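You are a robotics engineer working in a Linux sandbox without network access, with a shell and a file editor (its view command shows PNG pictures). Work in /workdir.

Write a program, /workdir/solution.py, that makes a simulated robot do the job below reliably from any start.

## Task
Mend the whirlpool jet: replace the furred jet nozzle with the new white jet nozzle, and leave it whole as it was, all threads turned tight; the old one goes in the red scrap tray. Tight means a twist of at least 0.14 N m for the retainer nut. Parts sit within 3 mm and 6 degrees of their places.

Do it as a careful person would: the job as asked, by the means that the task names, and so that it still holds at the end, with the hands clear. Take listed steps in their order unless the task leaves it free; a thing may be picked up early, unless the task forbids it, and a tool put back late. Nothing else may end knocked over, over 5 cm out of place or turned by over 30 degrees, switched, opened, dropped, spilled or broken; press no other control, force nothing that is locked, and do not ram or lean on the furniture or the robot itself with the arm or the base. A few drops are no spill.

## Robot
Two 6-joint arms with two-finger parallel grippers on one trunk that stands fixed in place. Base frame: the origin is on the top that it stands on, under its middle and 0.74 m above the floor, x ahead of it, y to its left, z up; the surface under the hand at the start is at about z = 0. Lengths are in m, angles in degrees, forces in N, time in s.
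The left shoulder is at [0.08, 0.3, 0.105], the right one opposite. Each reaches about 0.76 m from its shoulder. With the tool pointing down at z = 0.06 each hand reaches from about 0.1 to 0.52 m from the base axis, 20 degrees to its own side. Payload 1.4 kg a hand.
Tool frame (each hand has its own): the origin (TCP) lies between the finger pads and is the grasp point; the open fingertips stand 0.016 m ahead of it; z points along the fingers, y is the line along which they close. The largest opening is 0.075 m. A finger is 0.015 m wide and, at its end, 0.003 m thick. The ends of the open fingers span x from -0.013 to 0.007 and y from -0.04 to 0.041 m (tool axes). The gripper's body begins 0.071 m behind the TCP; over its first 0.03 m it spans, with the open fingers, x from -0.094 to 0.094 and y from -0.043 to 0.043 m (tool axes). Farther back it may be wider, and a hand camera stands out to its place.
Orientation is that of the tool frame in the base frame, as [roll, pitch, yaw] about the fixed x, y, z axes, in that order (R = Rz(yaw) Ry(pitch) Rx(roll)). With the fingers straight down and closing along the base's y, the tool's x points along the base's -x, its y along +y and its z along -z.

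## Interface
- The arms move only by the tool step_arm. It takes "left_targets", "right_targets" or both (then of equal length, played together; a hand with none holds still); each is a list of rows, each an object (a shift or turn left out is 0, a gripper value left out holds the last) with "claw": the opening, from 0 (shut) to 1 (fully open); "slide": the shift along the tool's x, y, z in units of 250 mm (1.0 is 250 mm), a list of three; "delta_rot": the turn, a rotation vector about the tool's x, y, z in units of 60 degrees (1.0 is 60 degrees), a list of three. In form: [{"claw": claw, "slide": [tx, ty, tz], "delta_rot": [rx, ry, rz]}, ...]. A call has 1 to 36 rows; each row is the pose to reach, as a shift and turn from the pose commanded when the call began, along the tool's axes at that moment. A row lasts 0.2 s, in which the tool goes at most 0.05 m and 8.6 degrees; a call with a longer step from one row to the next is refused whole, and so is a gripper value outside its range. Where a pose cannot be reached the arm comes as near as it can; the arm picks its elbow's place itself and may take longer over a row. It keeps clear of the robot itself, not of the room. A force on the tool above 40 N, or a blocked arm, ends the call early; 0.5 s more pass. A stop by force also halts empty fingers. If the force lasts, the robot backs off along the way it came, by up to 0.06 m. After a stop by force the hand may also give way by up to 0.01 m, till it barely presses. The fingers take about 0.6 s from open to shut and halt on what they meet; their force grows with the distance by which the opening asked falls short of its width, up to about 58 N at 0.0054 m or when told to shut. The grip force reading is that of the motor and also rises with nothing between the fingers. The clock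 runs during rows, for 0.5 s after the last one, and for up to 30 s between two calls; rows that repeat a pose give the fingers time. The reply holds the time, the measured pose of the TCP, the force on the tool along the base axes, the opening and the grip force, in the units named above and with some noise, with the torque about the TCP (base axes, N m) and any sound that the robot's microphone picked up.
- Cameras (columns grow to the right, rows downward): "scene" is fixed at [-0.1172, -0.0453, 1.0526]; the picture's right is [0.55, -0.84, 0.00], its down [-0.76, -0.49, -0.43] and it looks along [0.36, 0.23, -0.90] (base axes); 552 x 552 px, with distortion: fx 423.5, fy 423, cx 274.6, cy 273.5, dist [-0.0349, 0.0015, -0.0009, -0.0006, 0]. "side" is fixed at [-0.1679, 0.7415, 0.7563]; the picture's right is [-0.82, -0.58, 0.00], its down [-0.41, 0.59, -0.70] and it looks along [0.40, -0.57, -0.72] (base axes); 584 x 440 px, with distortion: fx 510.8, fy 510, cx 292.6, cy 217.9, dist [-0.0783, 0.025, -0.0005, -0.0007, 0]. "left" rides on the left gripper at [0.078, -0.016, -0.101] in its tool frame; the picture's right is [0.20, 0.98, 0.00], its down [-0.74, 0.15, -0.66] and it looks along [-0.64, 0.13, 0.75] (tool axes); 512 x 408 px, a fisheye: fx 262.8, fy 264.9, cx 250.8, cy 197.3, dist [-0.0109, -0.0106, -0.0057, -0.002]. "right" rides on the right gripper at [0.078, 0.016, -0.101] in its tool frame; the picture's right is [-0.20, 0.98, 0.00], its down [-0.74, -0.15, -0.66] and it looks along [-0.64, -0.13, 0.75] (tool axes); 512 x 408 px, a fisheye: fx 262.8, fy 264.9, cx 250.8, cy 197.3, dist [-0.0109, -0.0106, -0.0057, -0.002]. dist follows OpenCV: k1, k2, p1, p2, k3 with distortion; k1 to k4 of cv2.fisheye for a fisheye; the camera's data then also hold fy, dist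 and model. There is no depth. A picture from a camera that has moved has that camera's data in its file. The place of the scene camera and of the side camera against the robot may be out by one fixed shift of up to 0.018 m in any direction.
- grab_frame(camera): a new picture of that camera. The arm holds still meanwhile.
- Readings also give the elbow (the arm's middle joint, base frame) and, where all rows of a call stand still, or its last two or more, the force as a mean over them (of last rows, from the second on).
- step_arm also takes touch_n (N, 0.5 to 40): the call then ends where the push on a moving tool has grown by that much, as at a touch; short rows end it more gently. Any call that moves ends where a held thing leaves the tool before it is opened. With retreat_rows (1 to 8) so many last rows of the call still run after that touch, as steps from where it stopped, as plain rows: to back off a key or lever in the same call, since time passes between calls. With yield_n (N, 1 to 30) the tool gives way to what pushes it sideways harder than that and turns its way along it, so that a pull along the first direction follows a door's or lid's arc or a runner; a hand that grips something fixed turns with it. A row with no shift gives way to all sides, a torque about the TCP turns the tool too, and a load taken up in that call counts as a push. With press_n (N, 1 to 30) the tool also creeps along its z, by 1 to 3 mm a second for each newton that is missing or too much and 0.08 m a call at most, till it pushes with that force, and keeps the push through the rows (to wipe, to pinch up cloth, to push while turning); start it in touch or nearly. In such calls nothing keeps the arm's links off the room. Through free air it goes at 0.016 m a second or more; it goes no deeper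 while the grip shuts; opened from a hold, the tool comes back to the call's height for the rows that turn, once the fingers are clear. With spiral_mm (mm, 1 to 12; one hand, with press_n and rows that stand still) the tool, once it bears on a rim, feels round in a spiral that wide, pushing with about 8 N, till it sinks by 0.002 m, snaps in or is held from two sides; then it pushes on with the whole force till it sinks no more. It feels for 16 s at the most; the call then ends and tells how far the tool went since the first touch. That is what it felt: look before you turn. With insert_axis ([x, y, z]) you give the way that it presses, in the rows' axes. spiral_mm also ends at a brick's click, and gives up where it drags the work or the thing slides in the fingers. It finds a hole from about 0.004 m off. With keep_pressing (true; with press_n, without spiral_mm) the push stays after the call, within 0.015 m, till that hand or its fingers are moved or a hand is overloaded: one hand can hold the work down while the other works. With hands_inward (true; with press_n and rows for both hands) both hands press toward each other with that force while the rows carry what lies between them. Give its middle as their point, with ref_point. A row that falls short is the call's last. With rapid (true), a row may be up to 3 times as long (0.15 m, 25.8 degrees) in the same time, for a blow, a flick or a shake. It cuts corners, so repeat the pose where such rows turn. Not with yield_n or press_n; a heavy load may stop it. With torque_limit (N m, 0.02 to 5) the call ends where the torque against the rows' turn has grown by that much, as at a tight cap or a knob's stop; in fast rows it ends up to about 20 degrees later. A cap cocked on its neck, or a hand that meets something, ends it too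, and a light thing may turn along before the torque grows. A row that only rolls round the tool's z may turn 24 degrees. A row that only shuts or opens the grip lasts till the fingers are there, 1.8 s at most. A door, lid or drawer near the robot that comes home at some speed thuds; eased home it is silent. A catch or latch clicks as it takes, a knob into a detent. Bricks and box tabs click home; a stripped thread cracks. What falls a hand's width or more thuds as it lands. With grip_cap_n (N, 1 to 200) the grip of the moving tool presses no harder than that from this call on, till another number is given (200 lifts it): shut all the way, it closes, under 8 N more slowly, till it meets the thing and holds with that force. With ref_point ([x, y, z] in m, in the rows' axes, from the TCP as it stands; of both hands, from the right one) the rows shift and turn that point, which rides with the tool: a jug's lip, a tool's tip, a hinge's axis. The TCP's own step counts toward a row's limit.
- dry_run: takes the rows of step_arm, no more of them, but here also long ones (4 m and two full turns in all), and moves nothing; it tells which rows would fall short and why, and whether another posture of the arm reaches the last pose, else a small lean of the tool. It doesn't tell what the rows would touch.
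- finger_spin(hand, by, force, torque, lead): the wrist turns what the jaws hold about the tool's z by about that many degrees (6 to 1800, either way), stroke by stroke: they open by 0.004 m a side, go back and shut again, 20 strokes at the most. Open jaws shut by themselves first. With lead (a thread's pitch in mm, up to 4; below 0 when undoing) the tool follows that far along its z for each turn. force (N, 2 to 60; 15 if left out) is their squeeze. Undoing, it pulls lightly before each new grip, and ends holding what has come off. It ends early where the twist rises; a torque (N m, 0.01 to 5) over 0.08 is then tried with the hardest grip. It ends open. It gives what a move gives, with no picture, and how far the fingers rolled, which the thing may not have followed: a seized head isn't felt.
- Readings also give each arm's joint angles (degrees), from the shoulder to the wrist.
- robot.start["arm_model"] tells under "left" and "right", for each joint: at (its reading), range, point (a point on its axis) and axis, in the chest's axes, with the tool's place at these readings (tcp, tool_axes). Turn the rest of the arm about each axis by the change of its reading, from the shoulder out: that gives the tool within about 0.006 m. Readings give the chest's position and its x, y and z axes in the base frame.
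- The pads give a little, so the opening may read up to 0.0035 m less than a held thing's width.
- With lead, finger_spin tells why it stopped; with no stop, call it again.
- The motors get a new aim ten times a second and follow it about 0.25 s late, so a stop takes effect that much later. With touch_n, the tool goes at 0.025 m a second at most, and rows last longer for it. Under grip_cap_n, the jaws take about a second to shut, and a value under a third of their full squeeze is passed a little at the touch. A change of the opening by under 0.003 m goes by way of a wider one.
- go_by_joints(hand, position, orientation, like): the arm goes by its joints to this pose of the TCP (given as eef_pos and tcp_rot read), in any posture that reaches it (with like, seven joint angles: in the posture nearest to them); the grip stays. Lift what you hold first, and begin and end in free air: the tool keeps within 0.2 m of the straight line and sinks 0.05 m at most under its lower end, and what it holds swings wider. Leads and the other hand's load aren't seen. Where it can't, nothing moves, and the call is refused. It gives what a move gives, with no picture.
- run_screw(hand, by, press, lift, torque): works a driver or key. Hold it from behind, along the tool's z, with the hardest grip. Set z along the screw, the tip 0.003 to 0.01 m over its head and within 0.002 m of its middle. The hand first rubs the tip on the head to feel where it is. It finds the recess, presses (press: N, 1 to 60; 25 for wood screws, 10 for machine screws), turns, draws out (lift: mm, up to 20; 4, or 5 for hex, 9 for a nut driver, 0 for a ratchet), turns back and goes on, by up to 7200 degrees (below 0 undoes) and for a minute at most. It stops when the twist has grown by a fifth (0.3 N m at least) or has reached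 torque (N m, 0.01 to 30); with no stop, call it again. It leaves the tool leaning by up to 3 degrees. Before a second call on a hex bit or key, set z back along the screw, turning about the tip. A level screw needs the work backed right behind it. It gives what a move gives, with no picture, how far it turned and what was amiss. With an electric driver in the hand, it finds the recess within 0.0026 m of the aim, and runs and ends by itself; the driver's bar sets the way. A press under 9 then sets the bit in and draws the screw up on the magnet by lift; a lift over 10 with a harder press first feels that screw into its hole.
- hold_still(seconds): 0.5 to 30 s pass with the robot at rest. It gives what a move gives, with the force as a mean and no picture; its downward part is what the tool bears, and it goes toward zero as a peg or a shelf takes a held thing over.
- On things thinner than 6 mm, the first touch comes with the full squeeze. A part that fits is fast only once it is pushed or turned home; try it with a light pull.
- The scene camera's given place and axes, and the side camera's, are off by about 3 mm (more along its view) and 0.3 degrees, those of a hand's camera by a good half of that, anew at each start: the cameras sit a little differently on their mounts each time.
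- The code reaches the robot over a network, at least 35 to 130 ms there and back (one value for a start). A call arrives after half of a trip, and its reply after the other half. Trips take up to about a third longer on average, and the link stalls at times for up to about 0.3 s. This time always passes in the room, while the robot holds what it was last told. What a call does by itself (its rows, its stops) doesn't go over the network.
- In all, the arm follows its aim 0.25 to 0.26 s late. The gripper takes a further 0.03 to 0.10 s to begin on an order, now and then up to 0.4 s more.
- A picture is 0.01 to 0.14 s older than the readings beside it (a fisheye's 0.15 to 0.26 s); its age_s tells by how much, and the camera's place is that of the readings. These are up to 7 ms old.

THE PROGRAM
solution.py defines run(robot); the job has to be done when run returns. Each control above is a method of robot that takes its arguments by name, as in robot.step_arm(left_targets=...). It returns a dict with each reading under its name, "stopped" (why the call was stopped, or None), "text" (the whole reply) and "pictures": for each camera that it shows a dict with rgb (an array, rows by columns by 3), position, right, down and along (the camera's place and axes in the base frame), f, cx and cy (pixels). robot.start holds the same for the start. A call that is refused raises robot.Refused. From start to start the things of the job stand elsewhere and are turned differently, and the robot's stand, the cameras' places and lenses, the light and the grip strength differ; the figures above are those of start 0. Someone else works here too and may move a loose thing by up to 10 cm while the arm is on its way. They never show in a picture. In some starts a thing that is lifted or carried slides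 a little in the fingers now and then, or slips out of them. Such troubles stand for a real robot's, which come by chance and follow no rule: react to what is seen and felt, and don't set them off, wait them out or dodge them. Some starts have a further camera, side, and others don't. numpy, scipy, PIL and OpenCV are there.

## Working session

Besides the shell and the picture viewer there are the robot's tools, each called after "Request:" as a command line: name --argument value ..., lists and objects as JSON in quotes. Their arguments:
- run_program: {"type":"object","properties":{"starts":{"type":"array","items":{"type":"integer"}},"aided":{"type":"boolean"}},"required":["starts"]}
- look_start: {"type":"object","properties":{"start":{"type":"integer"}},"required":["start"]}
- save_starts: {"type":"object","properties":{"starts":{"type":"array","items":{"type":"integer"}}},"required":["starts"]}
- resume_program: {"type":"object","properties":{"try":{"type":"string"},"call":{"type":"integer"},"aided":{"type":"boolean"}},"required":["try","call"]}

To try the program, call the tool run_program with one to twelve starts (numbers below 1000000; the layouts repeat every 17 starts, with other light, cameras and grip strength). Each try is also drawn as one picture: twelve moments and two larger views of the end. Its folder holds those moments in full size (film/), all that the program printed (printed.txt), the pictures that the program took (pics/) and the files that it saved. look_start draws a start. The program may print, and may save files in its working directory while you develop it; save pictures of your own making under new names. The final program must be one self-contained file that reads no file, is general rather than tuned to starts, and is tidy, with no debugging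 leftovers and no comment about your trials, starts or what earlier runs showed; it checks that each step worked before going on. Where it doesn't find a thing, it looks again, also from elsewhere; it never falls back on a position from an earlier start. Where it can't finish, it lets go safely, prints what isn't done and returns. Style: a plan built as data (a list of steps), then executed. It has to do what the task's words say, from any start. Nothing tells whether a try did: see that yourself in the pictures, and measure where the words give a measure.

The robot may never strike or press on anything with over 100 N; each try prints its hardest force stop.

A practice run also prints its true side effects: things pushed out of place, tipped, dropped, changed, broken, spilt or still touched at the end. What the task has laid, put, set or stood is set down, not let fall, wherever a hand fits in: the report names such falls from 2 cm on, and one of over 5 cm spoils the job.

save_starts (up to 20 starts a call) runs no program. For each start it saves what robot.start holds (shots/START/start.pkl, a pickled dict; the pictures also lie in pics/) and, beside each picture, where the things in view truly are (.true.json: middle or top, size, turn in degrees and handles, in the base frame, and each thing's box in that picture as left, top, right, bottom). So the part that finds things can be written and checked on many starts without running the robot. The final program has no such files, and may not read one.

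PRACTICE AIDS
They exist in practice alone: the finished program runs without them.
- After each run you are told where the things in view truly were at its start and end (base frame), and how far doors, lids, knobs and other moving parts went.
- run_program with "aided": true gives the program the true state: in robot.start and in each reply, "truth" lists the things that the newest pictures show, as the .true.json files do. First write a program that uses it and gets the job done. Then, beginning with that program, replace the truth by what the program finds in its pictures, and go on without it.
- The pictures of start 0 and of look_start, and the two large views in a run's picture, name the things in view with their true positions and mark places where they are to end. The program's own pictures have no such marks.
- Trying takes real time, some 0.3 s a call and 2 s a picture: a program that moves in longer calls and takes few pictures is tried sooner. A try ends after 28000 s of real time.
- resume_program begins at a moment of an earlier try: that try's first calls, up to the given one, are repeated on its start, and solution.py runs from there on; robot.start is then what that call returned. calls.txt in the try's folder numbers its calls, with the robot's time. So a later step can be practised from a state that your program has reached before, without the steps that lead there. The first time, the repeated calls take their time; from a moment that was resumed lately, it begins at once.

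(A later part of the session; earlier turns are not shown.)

View /workdir/runs/037_start68/film.png

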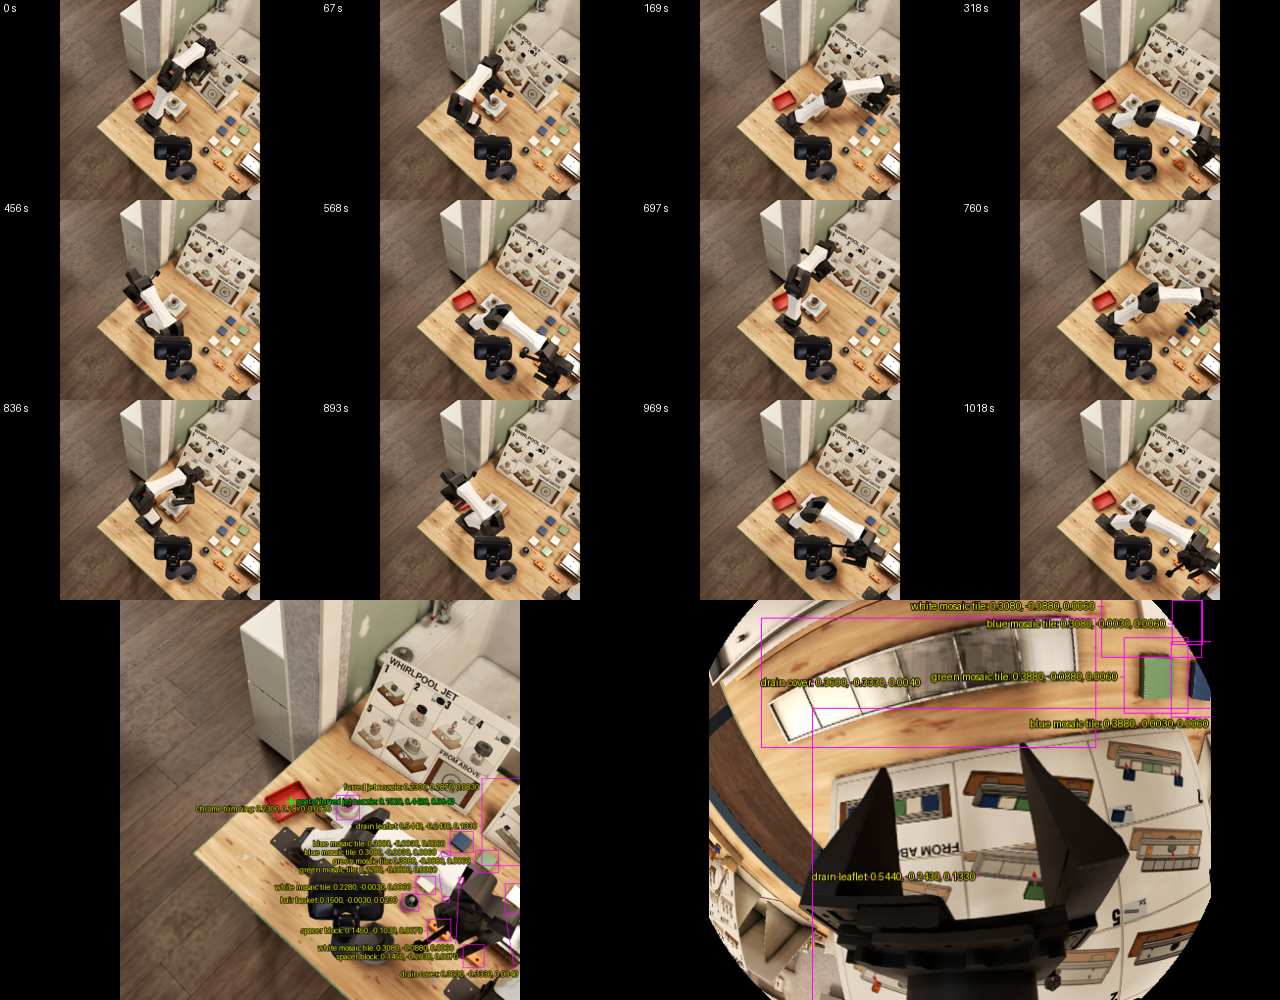

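```bash
cd /workdir && wc -l src/*.py && cat src/p1_base.py src/p2_view.py
```

```text
  135 src/p1_base.py
  211 src/p2_view.py
  246 src/p3_things.py
  308 src/p4_arm.py
  285 src/p5_job.py
  569 src/p6_steps.py
 1754 total
"""Mend the whirlpool jet: swap the furred nozzle for the white one and rebuild the jet.

Lengths are in metres and angles in degrees. A pose is a 4 x 4 matrix in the base frame.
"""
import copy
import re
from contextlib import suppress
from dataclasses import dataclass
from functools import cached_property
from itertools import chain

import cv2
import numpy as np
from scipy.ndimage import map_coordinates
from scipy.optimize import least_squares
from scipy.spatial.transform import Rotation

X, Y, Z = np.eye(3)
MM = 0.001


class Trouble(Exception):
    """A step did not work out."""


# ---------------------------------------------------------------- geometry

def turn(vector):
    return cv2.Rodrigues(np.radians(np.asarray(vector, float)))[0]


def turn_of(rotation):
    return Rotation.from_matrix(rotation[:3, :3]).as_rotvec(degrees=True)


def frame(origin=(0, 0, 0), rotation=np.eye(3)):
    pose = np.eye(4)
    pose[:3, :3], pose[:3, 3] = rotation, origin
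    return pose


def inverse(pose):
    return frame(-pose[:3, :3].T @ pose[:3, 3], pose[:3, :3].T)


def apply(pose, points):
    return np.asarray(points) @ pose[:3, :3].T + pose[:3, 3]


def shifted(pose, shift):
    return frame(pose[:3, 3] + shift, pose[:3, :3])


def difference(pose, other):
    """Shift (mm) and turn (degrees) that lead from one pose to the other."""
    return np.r_[(other[:3, 3] - pose[:3, 3]) / MM, turn_of(other[:3, :3] @ pose[:3, :3].T)]


def length(vector):
    return np.linalg.norm(vector, axis=-1)


def unit(vector):
    return vector / (length(vector)[..., None] + 1e-12)


def angle_between(a, b):
    return np.degrees(np.arccos(np.clip(unit(a) @ unit(b), -1, 1)))


def heading(vector):
    return np.degrees(np.arctan2(vector[1], vector[0]))


def wrapped(angle, period=360):
    return (angle + period / 2) % period - period / 2


def ramp(values, zero, one):
    return np.clip((values - zero) / (one - zero), 0, 1)


def aligning(a, b):
    """The smallest rotation that takes direction a to direction b."""
    axis = np.cross(a, b)
    return turn(unit(axis if length(axis) > 1e-9 else np.cross(a, [0.6, 0.8, 0])) * angle_between(a, b))


def downward(yaw):
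    """Tool orientation with the fingers straight down and the wrist toward the given heading."""
    return turn(yaw * Z) @ np.diag([-1.0, 1.0, -1.0])


def span(reach, step):
    count = int(round(reach / step))
    return np.arange(-count, count + 1) * step


def grid(*axes):
    return np.stack(np.meshgrid(*axes, indexing='ij'), -1).reshape(-1, len(axes))


def batches(rows, size):
    """The rows in even pieces of at most that size."""
    return np.array_split(rows, max(1, -(-len(rows) // size)))


def patch(middle, reach, step):
    """Level places round a point."""
    offsets = grid(span(reach, step), span(reach, step), [0.0])
    return middle + offsets[length(offsets) <= reach + 1e-9]


def circle(radius, height, count):
    """Points and tangents of a level circle."""
    angles = np.linspace(0, 2 * np.pi, count, endpoint=False)
    out = np.c_[np.cos(angles), np.sin(angles), np.zeros(count)]
    return radius * out + height * Z, np.cross(Z, out)


def polyline(corners, step):
    """Points and tangents along straight edges, short of their corners."""
    pieces = []
    for a, b in zip(corners[:-1], corners[1:]):
        count = max(1, int(length(b - a) / step))
        pieces.append((a + np.outer((np.arange(count) + 0.5) / count, b - a), np.tile(unit(b - a), (count, 1))))
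    return joined(pieces)


def joined(pieces):
    return tuple(np.vstack(column) for column in zip(*pieces))


def rectangle(half, height):
    return np.array([[sx * half[0], sy * half[1], height] for sx, sy in [(-1, -1), (1, -1), (1, 1), (-1, 1), (-1, -1)]])


# ---------------------------------------------------------------- pictures

TABLE_BRIGHTNESS = 160
WOOD = np.array([207, 162, 111])
NEAR_TABLE = grid(np.arange(0, 0.34, 3 * MM), np.arange(-0.4, 0.45, 3 * MM), [0.0])


def red_over_blue(rgb):
    return (rgb[..., 0] - rgb[..., 2]) / (rgb.sum(-1) + 30)


class View:
    """A picture with its camera's pose, its colour maps and a mask of what can be trusted in it."""

    DIRECTIONS = 12
    BATCH = 2000            # places that are tried at once

    def __init__(self, picture, pose=None):
        self.lens = picture
        rgb = cv2.GaussianBlur(np.asarray(picture['rgb'], np.float32), (0, 0), 0.8)
        self.pose = self.given_pose(picture) if pose is None else pose
        self.clear = np.zeros(rgb.shape[:2], np.uint8)
        self.clear[3:-3, 3:-3] = 1
        if picture.get('model') == 'fisheye':
            rows, columns = np.indices(self.clear.shape)
            self.clear[np.hypot(columns - picture['cx'], rows - picture['cy']) > 0.93 * picture['f']] = 0
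        table = self.table_colour(rgb)
        exposure = TABLE_BRIGHTNESS / float(table.mean())
        self.smooth, self.table_warmth = exposure * rgb, float(red_over_blue(exposure * table))
        self.burnt = rgb[..., 0] > 250
        self.maps = {}

    @staticmethod
    def given_pose(picture):
        axes = np.array([picture['right'], picture['down'], picture['along']]).T
        return frame(picture['position'], Rotation.from_matrix(axes).as_matrix())

    def copy(self):
        """The same picture with a mask of its own."""
        other = copy.copy(self)
        other.clear = self.clear.copy()
        return other

    @property
    def eye(self):
        return self.pose[:3, 3]

    def project(self, points):
        x, y, z = np.moveaxis(apply(inverse(self.pose), points), -1, 0)
        lens, k = self.lens, self.lens.get('dist', np.zeros(5))
        if lens.get('model') == 'fisheye':
            radius = np.hypot(x, y) + 1e-12
            angle = np.arctan2(radius, z)
            square = np.minimum(angle, 1.2) ** 2
            gain = angle * (1 + square * (k[0] + square * (k[1] + square * (k[2] + square * k[3])))) / radius
            u, v = x * gain, y * gain
        else:
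            a, b = x / np.maximum(z, 1e-3), y / np.maximum(z, 1e-3)
            square = np.minimum(a * a + b * b, 1.5)
            gain = 1 + square * (k[0] + square * (k[1] + square * k[4]))
            u = a * gain + 2 * k[2] * a * b + k[3] * (square + 2 * a * a)
            v = b * gain + 2 * k[3] * a * b + k[2] * (square + 2 * b * b)
        return np.stack([lens['f'] * u + lens['cx'], lens.get('fy', lens['f']) * v + lens['cy']], -1)

    def cells(self, pixels):
        rows, columns = self.clear.shape
        return (np.clip(np.rint(pixels[..., 1]), 0, rows - 1).astype(int),
                np.clip(np.rint(pixels[..., 0]), 0, columns - 1).astype(int))

    def sees(self, points):
        return self.clear[self.cells(self.project(points))] > 0

    def overlooks(self, points, slant=1.3):
        """Does the camera look down on these points steeply enough?"""
        return length((points - self.eye)[..., :2]) < slant * self.eye[2]

    def hide(self, points, margin=3):
        """Mask the convex outline of these points."""
        hull = cv2.convexHull(np.clip(self.project(points), -5000, 5000).astype(np.int32))
        cv2.fillPoly(self.clear, [hull], 0)
        cv2.polylines(self.clear, [hull], True, 0, 2 * margin + 1)

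    def mean(self, image, points, least=0.0):
        """Mean of a map over the visible ones among the points; 0 where too few are visible."""
        if points.ndim > 2 and len(points) > self.BATCH:
            return np.concatenate([self.mean(image, some, least) for some in batches(points, self.BATCH)])
        cells = self.cells(self.project(points))
        seen = self.clear[cells]
        return (image[cells] * seen).sum(-1) / np.maximum(seen.sum(-1), 1) * (seen.mean(-1) >= least)

    def table_colour(self, rgb):
        """The colour that the bare table near the robot has in this picture."""
        places = NEAR_TABLE[self.overlooks(NEAR_TABLE) & self.sees(NEAR_TABLE)]
        colours = rgb[self.cells(self.project(places))]
        wooden = (abs(red_over_blue(colours) - red_over_blue(WOOD)) < 0.095) & (colours[:, 0] > 140)
        return np.median(colours[wooden], axis=0) if wooden.sum() > 200 else WOOD

    @cached_property
    def warmth(self):
        """Bare wood is at 1 and colourless things are near 0."""
        return red_over_blue(self.smooth) / self.table_warmth

    @cached_property
    def brightness(self):
        return self.smooth.mean(-1) / TABLE_BRIGHTNESS

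    @cached_property
    def grey(self):
        return ramp(self.warmth, 0.8, 0.5)

    @cached_property
    def pale(self):
        return self.grey * ramp(self.brightness, 0.4, 0.62)

    @cached_property
    def white(self):
        return ramp(self.warmth, 1.05, 0.75) * ramp(self.brightness, 0.55, 0.8)

    @cached_property
    def red(self):
        red, green, blue = np.moveaxis(self.smooth, -1, 0)
        return ramp((red - green - 1.5 * abs(green - blue)) / (red + green + 20), 0.1, 0.18)

    @cached_property
    def brown(self):
        return ramp(self.warmth, 1.25, 1.5) * (1 - self.red)

    @cached_property
    def wood(self):
        """Glare makes the table brighter and less warm in like measure."""
        return ramp(self.warmth * self.brightness, 0.55, 0.7) * ramp(self.warmth, 1.9, 1.7) * ramp(self.brightness, 0.6, 0.75)

    @cached_property
    def foreign(self):
        return 1 - self.wood

    def channels(self, kind):
        red, green, blue = np.moveaxis(self.smooth, -1, 0)
        return {'plate': [blue - 0.75 * red], 'any': [(red + green + blue) / 3, red - blue]}[kind]

    def edge_map(self, kind, slack):
        """For each direction, from 0 to 255: is there an edge within so many pixels? In shadow a fainter one counts."""
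        if (kind, slack) not in self.maps:
            slopes = [np.gradient(channel) for channel in self.channels(kind)]
            total = np.sqrt(sum(down ** 2 + right ** 2 for down, right in slopes))
            faint = 6 * np.clip(cv2.GaussianBlur(self.brightness, (0, 0), 5), 0.2, 1) ** 0.6
            disc = cv2.getStructuringElement(cv2.MORPH_ELLIPSE, (2 * slack + 1,) * 2)
            layers = []
            for angle in np.arange(self.DIRECTIONS) * np.pi / self.DIRECTIONS:
                across = np.sqrt(sum((right * np.cos(angle) + down * np.sin(angle)) ** 2 for down, right in slopes))
                layer = (across / (total + 1e-3)) ** 10 * total ** 2 / (total ** 2 + faint ** 2)
                layers.append(cv2.GaussianBlur(cv2.dilate(layer.astype(np.float32), disc), (0, 0), 0.6 * slack + 0.3))
            self.maps[kind, slack] = np.rint(255 * np.array(layers)).astype(np.uint8)
        return self.maps[kind, slack]

    def normals(self, points, tangents):
        pixels = self.project(points)
        along = unit(self.project(points + 1e-4 * tangents) - pixels)
        return pixels, np.stack([along[..., 1], -along[..., 0]], -1)

    def edge_scores(self, points, tangents, shifts, kind='any', slack=1, unseen=0.3):
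        """How well an outline meets the picture's edges under each of the shifts."""
        normals = self.normals(points, tangents)[1]
        layers = np.rint(np.arctan2(normals[:, 1], normals[:, 0]) / np.pi * self.DIRECTIONS).astype(int) % self.DIRECTIONS
        scores = []
        for some in batches(shifts, self.BATCH // 4):
            cells = self.cells(self.project(points + some[:, None]))
            scores.append(np.where(self.clear[cells], self.edge_map(kind, slack)[(layers, *cells)] / 255, unseen).mean(-1))
        return np.concatenate(scores)

    def nearest_edges(self, points, tangents, reach, kind):
        """For each outline point: the edge next to it, the direction across, and how distinct it is."""
        pixels, normals = self.normals(points, tangents)
        steps = span(reach + 0.5, 0.125)
        probes = pixels[:, None] + normals[:, None] * steps[:, None]
        slope = np.sqrt(sum(
            (8 * np.gradient(map_coordinates(channel, [probes[..., 1], probes[..., 0]], mode='nearest'), axis=1)) ** 2
            for channel in self.channels(kind)))
        peak = (slope >= np.roll(slope, 1, 1)) & (slope >= np.roll(slope, -1, 1)) & (abs(steps) <= reach)
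        best = np.argmax(peak * slope * np.exp(-0.5 * (steps / reach) ** 2), axis=1)
        each = np.arange(len(points))
        strength = (peak * slope)[each, best]
        return probes[each, best], normals, strength ** 2 / (strength ** 2 + 16)

    def fit(self, outline, pose, spread, kind='any', reaches=(4, 3, 2, 1.5)):
        """Fit a body's pose to the edges of the picture.

        outline(eye) gives the body's visible edges in its own frame; spread tells how far the pose may be off
        along (mm) and about (degrees) the body's axes. Returns the pose and the share of its edges that were met.
        """
        def moved(change):
            return pose @ frame(change[:3] * MM, turn(change[3:]))

        def misses(change):
            off = np.sum((self.project(apply(moved(change), points)) - found) * normals, 1)
            return np.r_[off * np.sqrt(weights / (1 + (off / (0.25 * reach)) ** 2)), 0.7 * change / spread]

        change = np.zeros(6)
        for reach in reaches:
            now = moved(change)
            points, tangents = outline(apply(inverse(now), self.eye))
            seen = self.sees(apply(now, points))
            if seen.sum() < max(8, 0.3 * len(seen)):
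                return pose, 0.0
            points, tangents = points[seen], tangents[seen]
            found, normals, weights = self.nearest_edges(apply(now, points), tangents @ now[:3, :3].T, reach, kind)
            change = least_squares(misses, change, method='lm', xtol=1e-4, ftol=1e-4).x
        off = np.sum((self.project(apply(moved(change), points)) - found) * normals, 1)
        return moved(change), float(np.mean(weights * (abs(off) < 0.7)))
```

```bash
cd /workdir && cat src/p3_things.py
```

```text
# ---------------------------------------------------------------- the things of the job

@dataclass(frozen=True)
class Part:
    """A round part. Its frame has the origin in the middle of its foot and z along its axis."""
    name: str
    walls: tuple        # (radius, from, to) of its cylinders
    rims: tuple         # (radius, height) of its sharp circular edges
    ball: tuple         # (radius, height) of its ball, if it has one
    face: tuple         # (radius, height) of a circle that shows its colour
    colour: str         # the colour map in which it stands out
    grasp: float        # height over its foot at which the pads hold it
    width: float        # across the place where it is held
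    opening: float      # of the fingers on the way to it
    squeeze: float      # N
    seat: float         # height of its foot over the plate when it is in place

    @property
    def height(self):
        return max(top for _, _, top in self.walls)

    @property
    def radius(self):
        return max([wall[0] for wall in self.walls] + list(self.ball[:1]))

    def contains(self, points, margin=0.0):
        radius, z = length(points[..., :2]), points[..., 2]
        inside = np.zeros(z.shape, bool)
        for wall, low, high in self.walls:
            inside |= (radius < wall + margin) & (z > low - margin) & (z < high + margin)
        if self.ball:
            inside |= (np.hypot(radius, z - self.ball[1]) < self.ball[0] + margin) & (z > -margin)
        return inside

    def outline(self, eye):
        """Points and tangents of the edges that show from the eye."""
        pieces = [circle(radius, height, int(radius / (0.45 * MM)) + 8) for radius, height in self.rims]
        for radius, low, high in self.walls:
            if length(eye[:2]) > 1.5 * radius:
                for side in (-1, 1):
                    edge = radius * turn((heading(eye) + side * np.degrees(np.arccos(radius / length(eye[:2])))) * Z) @ X
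                    pieces.append(polyline(np.array([edge + low * Z, edge + high * Z]), 3 * MM))
        if self.ball:
            radius, middle = self.ball[0], self.ball[1] * Z
            ahead = radius ** 2 / length(eye - middle)
            points, tangents = circle(np.sqrt(radius ** 2 - ahead ** 2), ahead, 44)
            facing = frame(middle, aligning(Z, eye - middle))
            pieces.append((apply(facing, points), tangents @ facing[:3, :3].T))
        points, tangents = joined(pieces)
        rays = points[:, None] + unit(eye - points)[:, None] * np.arange(1, 45)[:, None] * 1.5 * MM
        shown = ~self.contains(rays, -0.3 * MM).any(1) & (points[:, 2] > -1e-6)
        return points[shown], tangents[shown]

    @cached_property
    def hull(self):
        rings = [(radius, z) for radius, low, high in self.walls for z in (low, high)]
        if self.ball:
            radius, middle = self.ball
            rings += [(np.sqrt(radius ** 2 - (z - middle) ** 2), z) for z in np.linspace(0, middle + 0.8 * radius, 6)]
        return np.vstack([circle(radius, z, 24)[0] for radius, z in rings])


def millimetres(*rows):
    return tuple(tuple(value * MM for value in row) for row in rows)


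def nozzle(name, colour):
    return Part(name, walls=millimetres((7.7, 19.5, 36)), rims=millimetres((7.7, 36), (4.5, 36)), ball=(13 * MM, 9 * MM),
                face=(8 * MM, 12 * MM), colour=colour, grasp=30 * MM, width=14 * MM, opening=32 * MM, squeeze=20,
                seat=9 * MM)


RING = Part('trim ring', walls=millimetres((28.3, 3.2, 34), (31.8, 0, 3.2)),
            rims=millimetres((28.3, 34), (12.1, 34), (31.8, 0)), ball=(), face=(20 * MM, 34 * MM), colour='foreign',
            grasp=16 * MM, width=55.7 * MM, opening=75 * MM, squeeze=30, seat=0.0)
NUT = Part('retainer nut', walls=millimetres((24.25, 0, 20.4)), rims=millimetres((24.25, 20.4), (10.7, 20.4), (24.25, 0)),
           ball=(), face=(17 * MM, 20 * MM), colour='grey', grasp=10.5 * MM, width=47.5 * MM, opening=68 * MM, squeeze=30,
           seat=8 * MM)
FURRED = nozzle('furred nozzle', 'brown')
WHITE = nozzle('white nozzle', 'white')

PLATE_HALF, PLATE_TOP, PLATE_THICKNESS = np.array([50, 55.9]) * MM, 56 * MM, 3.5 * MM
BOARD_HALF, BOARD_TOP = np.array([51, 77]) * MM, 12 * MM
BOSS_RADIUS, BOSS_HEIGHT = 19.5 * MM, 19 * MM
TRAY_HALF, TRAY_RIM, TRAY_FLOOR = np.array([42.5, 60]) * MM, 26 * MM, 4 * MM


def plate_outline(eye):
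    """The plate's border: of a side that faces the eye, the lower edge shows."""
    corners, pieces = rectangle(PLATE_HALF, 0), []
    for a, b in zip(corners[:-1], corners[1:]):
        facing = np.cross(b - a, Z) @ (eye - a) > 0
        pieces.append(polyline(np.array([a, b]) - facing * PLATE_THICKNESS * Z, 3.5 * MM))
    return joined(pieces)


@dataclass
class Block:
    """An upright prism on the table that the hand has to keep clear of."""
    pose: np.ndarray
    half: np.ndarray
    top: float
    rounding: float = 0.0

    @classmethod
    def round(cls, place, radius, top):
        return cls(frame(place), np.array([radius, radius]), top, radius)

    def distance(self, points):
        beyond = abs(apply(inverse(self.pose), points)[..., :2]) - self.half + self.rounding
        aside = length(np.maximum(beyond, 0)) + np.minimum(beyond.max(-1), 0) - self.rounding
        over = points[..., 2] - self.top
        return np.hypot(np.maximum(aside, 0), np.maximum(over, 0)) + np.minimum(np.maximum(aside, over), 0)

    @property
    def hull(self):
        rim = circle(self.rounding, 0, 20)[0] if self.rounding else polyline(rectangle(self.half, 0), 5 * MM)[0]
        foot = apply(self.pose, rim) * [1, 1, 0]
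        return np.vstack([foot, foot + self.top * Z])


class Table:
    """Where the table is bare and where something unknown stands on it, by the vote of several pictures."""

    CELL = 4 * MM
    XS, YS = np.arange(-0.1, 0.7, CELL), np.arange(-0.8, 0.8, CELL)

    def __init__(self, views, side=np.inf):
        points = grid(self.XS, self.YS, [0.0]).reshape(len(self.XS), len(self.YS), 3)
        self.seen, self.bare = np.zeros((2, *points.shape[:2]))
        for view in views:
            cells = view.cells(view.project(points))
            visible = (view.clear[cells] > 0) & view.overlooks(points, 1.5) & (view.wood[cells] >= 0.9 * view.burnt[cells])
            self.seen += visible
            self.bare += visible * view.wood[cells]
        unknown = self.without_specks(self.bare < 0.45 * self.seen) | (points[..., 1] / side > 1)
        unknown |= ~self.without_specks(~unknown, 7)
        self.to_unknown = self.distances(unknown)
        self.to_doubtful = self.distances(unknown | self.without_specks(self.seen == 0))
        self.to_beyond = self.distances(self.without_specks(unknown, 23))

    @staticmethod
    def without_specks(mask, size=5):
        disc = cv2.getStructuringElement(cv2.MORPH_ELLIPSE, (size, size))
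        return cv2.morphologyEx(mask.astype(np.uint8), cv2.MORPH_OPEN, disc) > 0

    def distances(self, mask):
        outside, inside = (cv2.distanceTransform(side.astype(np.uint8), cv2.DIST_L2, 5) for side in (~mask, mask))
        return np.minimum((outside - inside) * self.CELL, 1.0)

    def read(self, field, points):
        cells = (points[..., :2] - [self.XS[0], self.YS[0]]) / self.CELL
        return map_coordinates(field, np.moveaxis(cells, -1, 0), order=1, mode='nearest')

    def distance(self, points):
        """To what is unknown, which is taken to be the taller the wider it is."""
        aside, over = self.read(self.to_unknown, points), points[..., 2] - 50 * MM
        return np.maximum(aside, np.minimum(over, (over + 3 * (aside + 20 * MM)) / 3.2))


# ---------------------------------------------------------------- finding things in pictures

def best_of(fits):
    return max(fits, key=lambda fit: fit[1])


def peaks(places, scores, least):
    """The three best places that are well apart, as far as they score this much."""
    found = []
    while len(found) < 3 and scores.max(initial=0) > least:
        found.append(places[scores.argmax()])
        scores = scores * (length(places - found[-1]) > 25 * MM)
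    return found


def find_rectangle(view, image, half, height, places):
    """The level rectangle that the colour map fills best, and a score up to 1."""
    places = places * [1, 1, 0] + height * Z
    rough = (view.mean(image, places[:, None] + circle(0.85 * min(half), 0, 16)[0], 0.3)
             - view.mean(image, places[:, None] + circle(1.15 * length(half), 0, 16)[0]))
    places = places[np.argsort(-rough)[:300]]
    inner, outer = (polyline(rectangle(half + margin, 0), 12 * MM)[0] for margin in (-7 * MM, 7 * MM))
    yaws = np.arange(-90, 90, 5)
    scores = np.array([view.mean(image, places[:, None] + inner @ turn(yaw * Z).T, 0.5)
                       * view.mean(1 - image, places[:, None] + outer @ turn(yaw * Z).T, 0.5) for yaw in yaws])
    rows, columns = np.nonzero(scores >= scores.max() - 0.02)
    near = length(places[columns] - places[scores.max(0).argmax()]) < 20 * MM
    yaw = np.degrees(np.angle(np.exp(2j * np.radians(yaws[rows[near]])).mean())) / 2
    pose = frame(places[columns[near]].mean(0), turn(yaw * Z))
    return pose, scores.max() * np.sqrt(view.sees(apply(pose, outer)).mean())


def find_side(views, base):
    """The y of the table's side beyond an arm's base: the one straight edge on which pictures from several places agree."""
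    line = polyline(np.array([0 * X, 0.38 * X]) + 1.5 * base[1] * Y, 5 * MM)
    ys = np.sign(base[1]) * np.arange(abs(base[1]) + 30 * MM, 0.8, 2 * MM)
    scores = sum(view.edge_scores(*line, (ys[:, None] - 1.5 * base[1]) * Y, unseen=0.2) - 0.2 for view in views)
    return ys[scores.argmax() if scores.max() > 0.15 else -1]


def in_tray(view, place):
    """Does red show all round this place?"""
    return view.mean(view.red, place + circle(24 * MM, 0, 24)[0], 0.25) > 0.7


def fit_plate(view, guess):
    """The plate's pose near a good guess, and the share of its border that was met."""
    shifts = grid(span(8 * MM, MM), span(8 * MM, MM), span(6 * MM, 3 * MM))
    points, tangents = plate_outline(apply(inverse(guess), view.eye))
    scores = view.edge_scores(apply(guess, points), tangents @ guess[:3, :3].T, shifts, 'plate', 2)
    return view.fit(plate_outline, shifted(guess, shifts[scores.argmax()]), np.array([6, 6, 6, 3, 3, 3]), 'plate',
                    (7, 5, 3, 2, 1.5))


def find_plate(view, near):
    """The same from a poor guess; the plate is almost square, so both ways round are tried."""
    rough, _ = find_rectangle(view, view.pale, PLATE_HALF, PLATE_TOP, patch(near, 60 * MM, 3 * MM))
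    fits = [fit_plate(view, rough @ frame(rotation=turn(yaw * Z))) for yaw in (0, 90)]
    return best_of(fit_plate(view, pose) for pose, _ in fits)


def fit_part(view, part, guess, reach, spread):
    """The part's pose within reach (along its own axes) of a guess, and the share of its edges that were met."""
    shifts = grid(*[span(extent, MM) for extent in reach]) @ guess[:3, :3].T
    points, tangents = part.outline(apply(inverse(guess), view.eye))
    scores = view.edge_scores(apply(guess, points), tangents @ guess[:3, :3].T, shifts)
    scores -= 0.02 * length(shifts) / length(np.array(reach))
    return view.fit(part.outline, shifted(guess, shifts[scores.argmax()]), np.array([*spread, 0.01]))


def part_scores(view, part, rotation, places, slack=1):
    """For each place of its foot, from 0 to 1: does the part stand there, turned like this?"""
    colour = view.mean(getattr(view, part.colour), places[:, None] + circle(*part.face, 10)[0] @ rotation.T, 0.5)
    scores = np.zeros(len(places))
    colour = ramp(colour, 0.2, 0.7)
    likely = np.flatnonzero(colour > 0.3)
    tiles = np.floor(places[likely, :2] / (0.2 * view.eye[2])) @ [1, 1000]
    for tile in np.unique(tiles):
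        some = likely[tiles == tile]
        pose = frame(places[some].mean(0), rotation)
        points, tangents = part.outline(apply(inverse(pose), view.eye))
        scores[some] = view.edge_scores(points @ rotation.T, tangents @ rotation.T, places[some], slack=slack)
    return scores * colour
```

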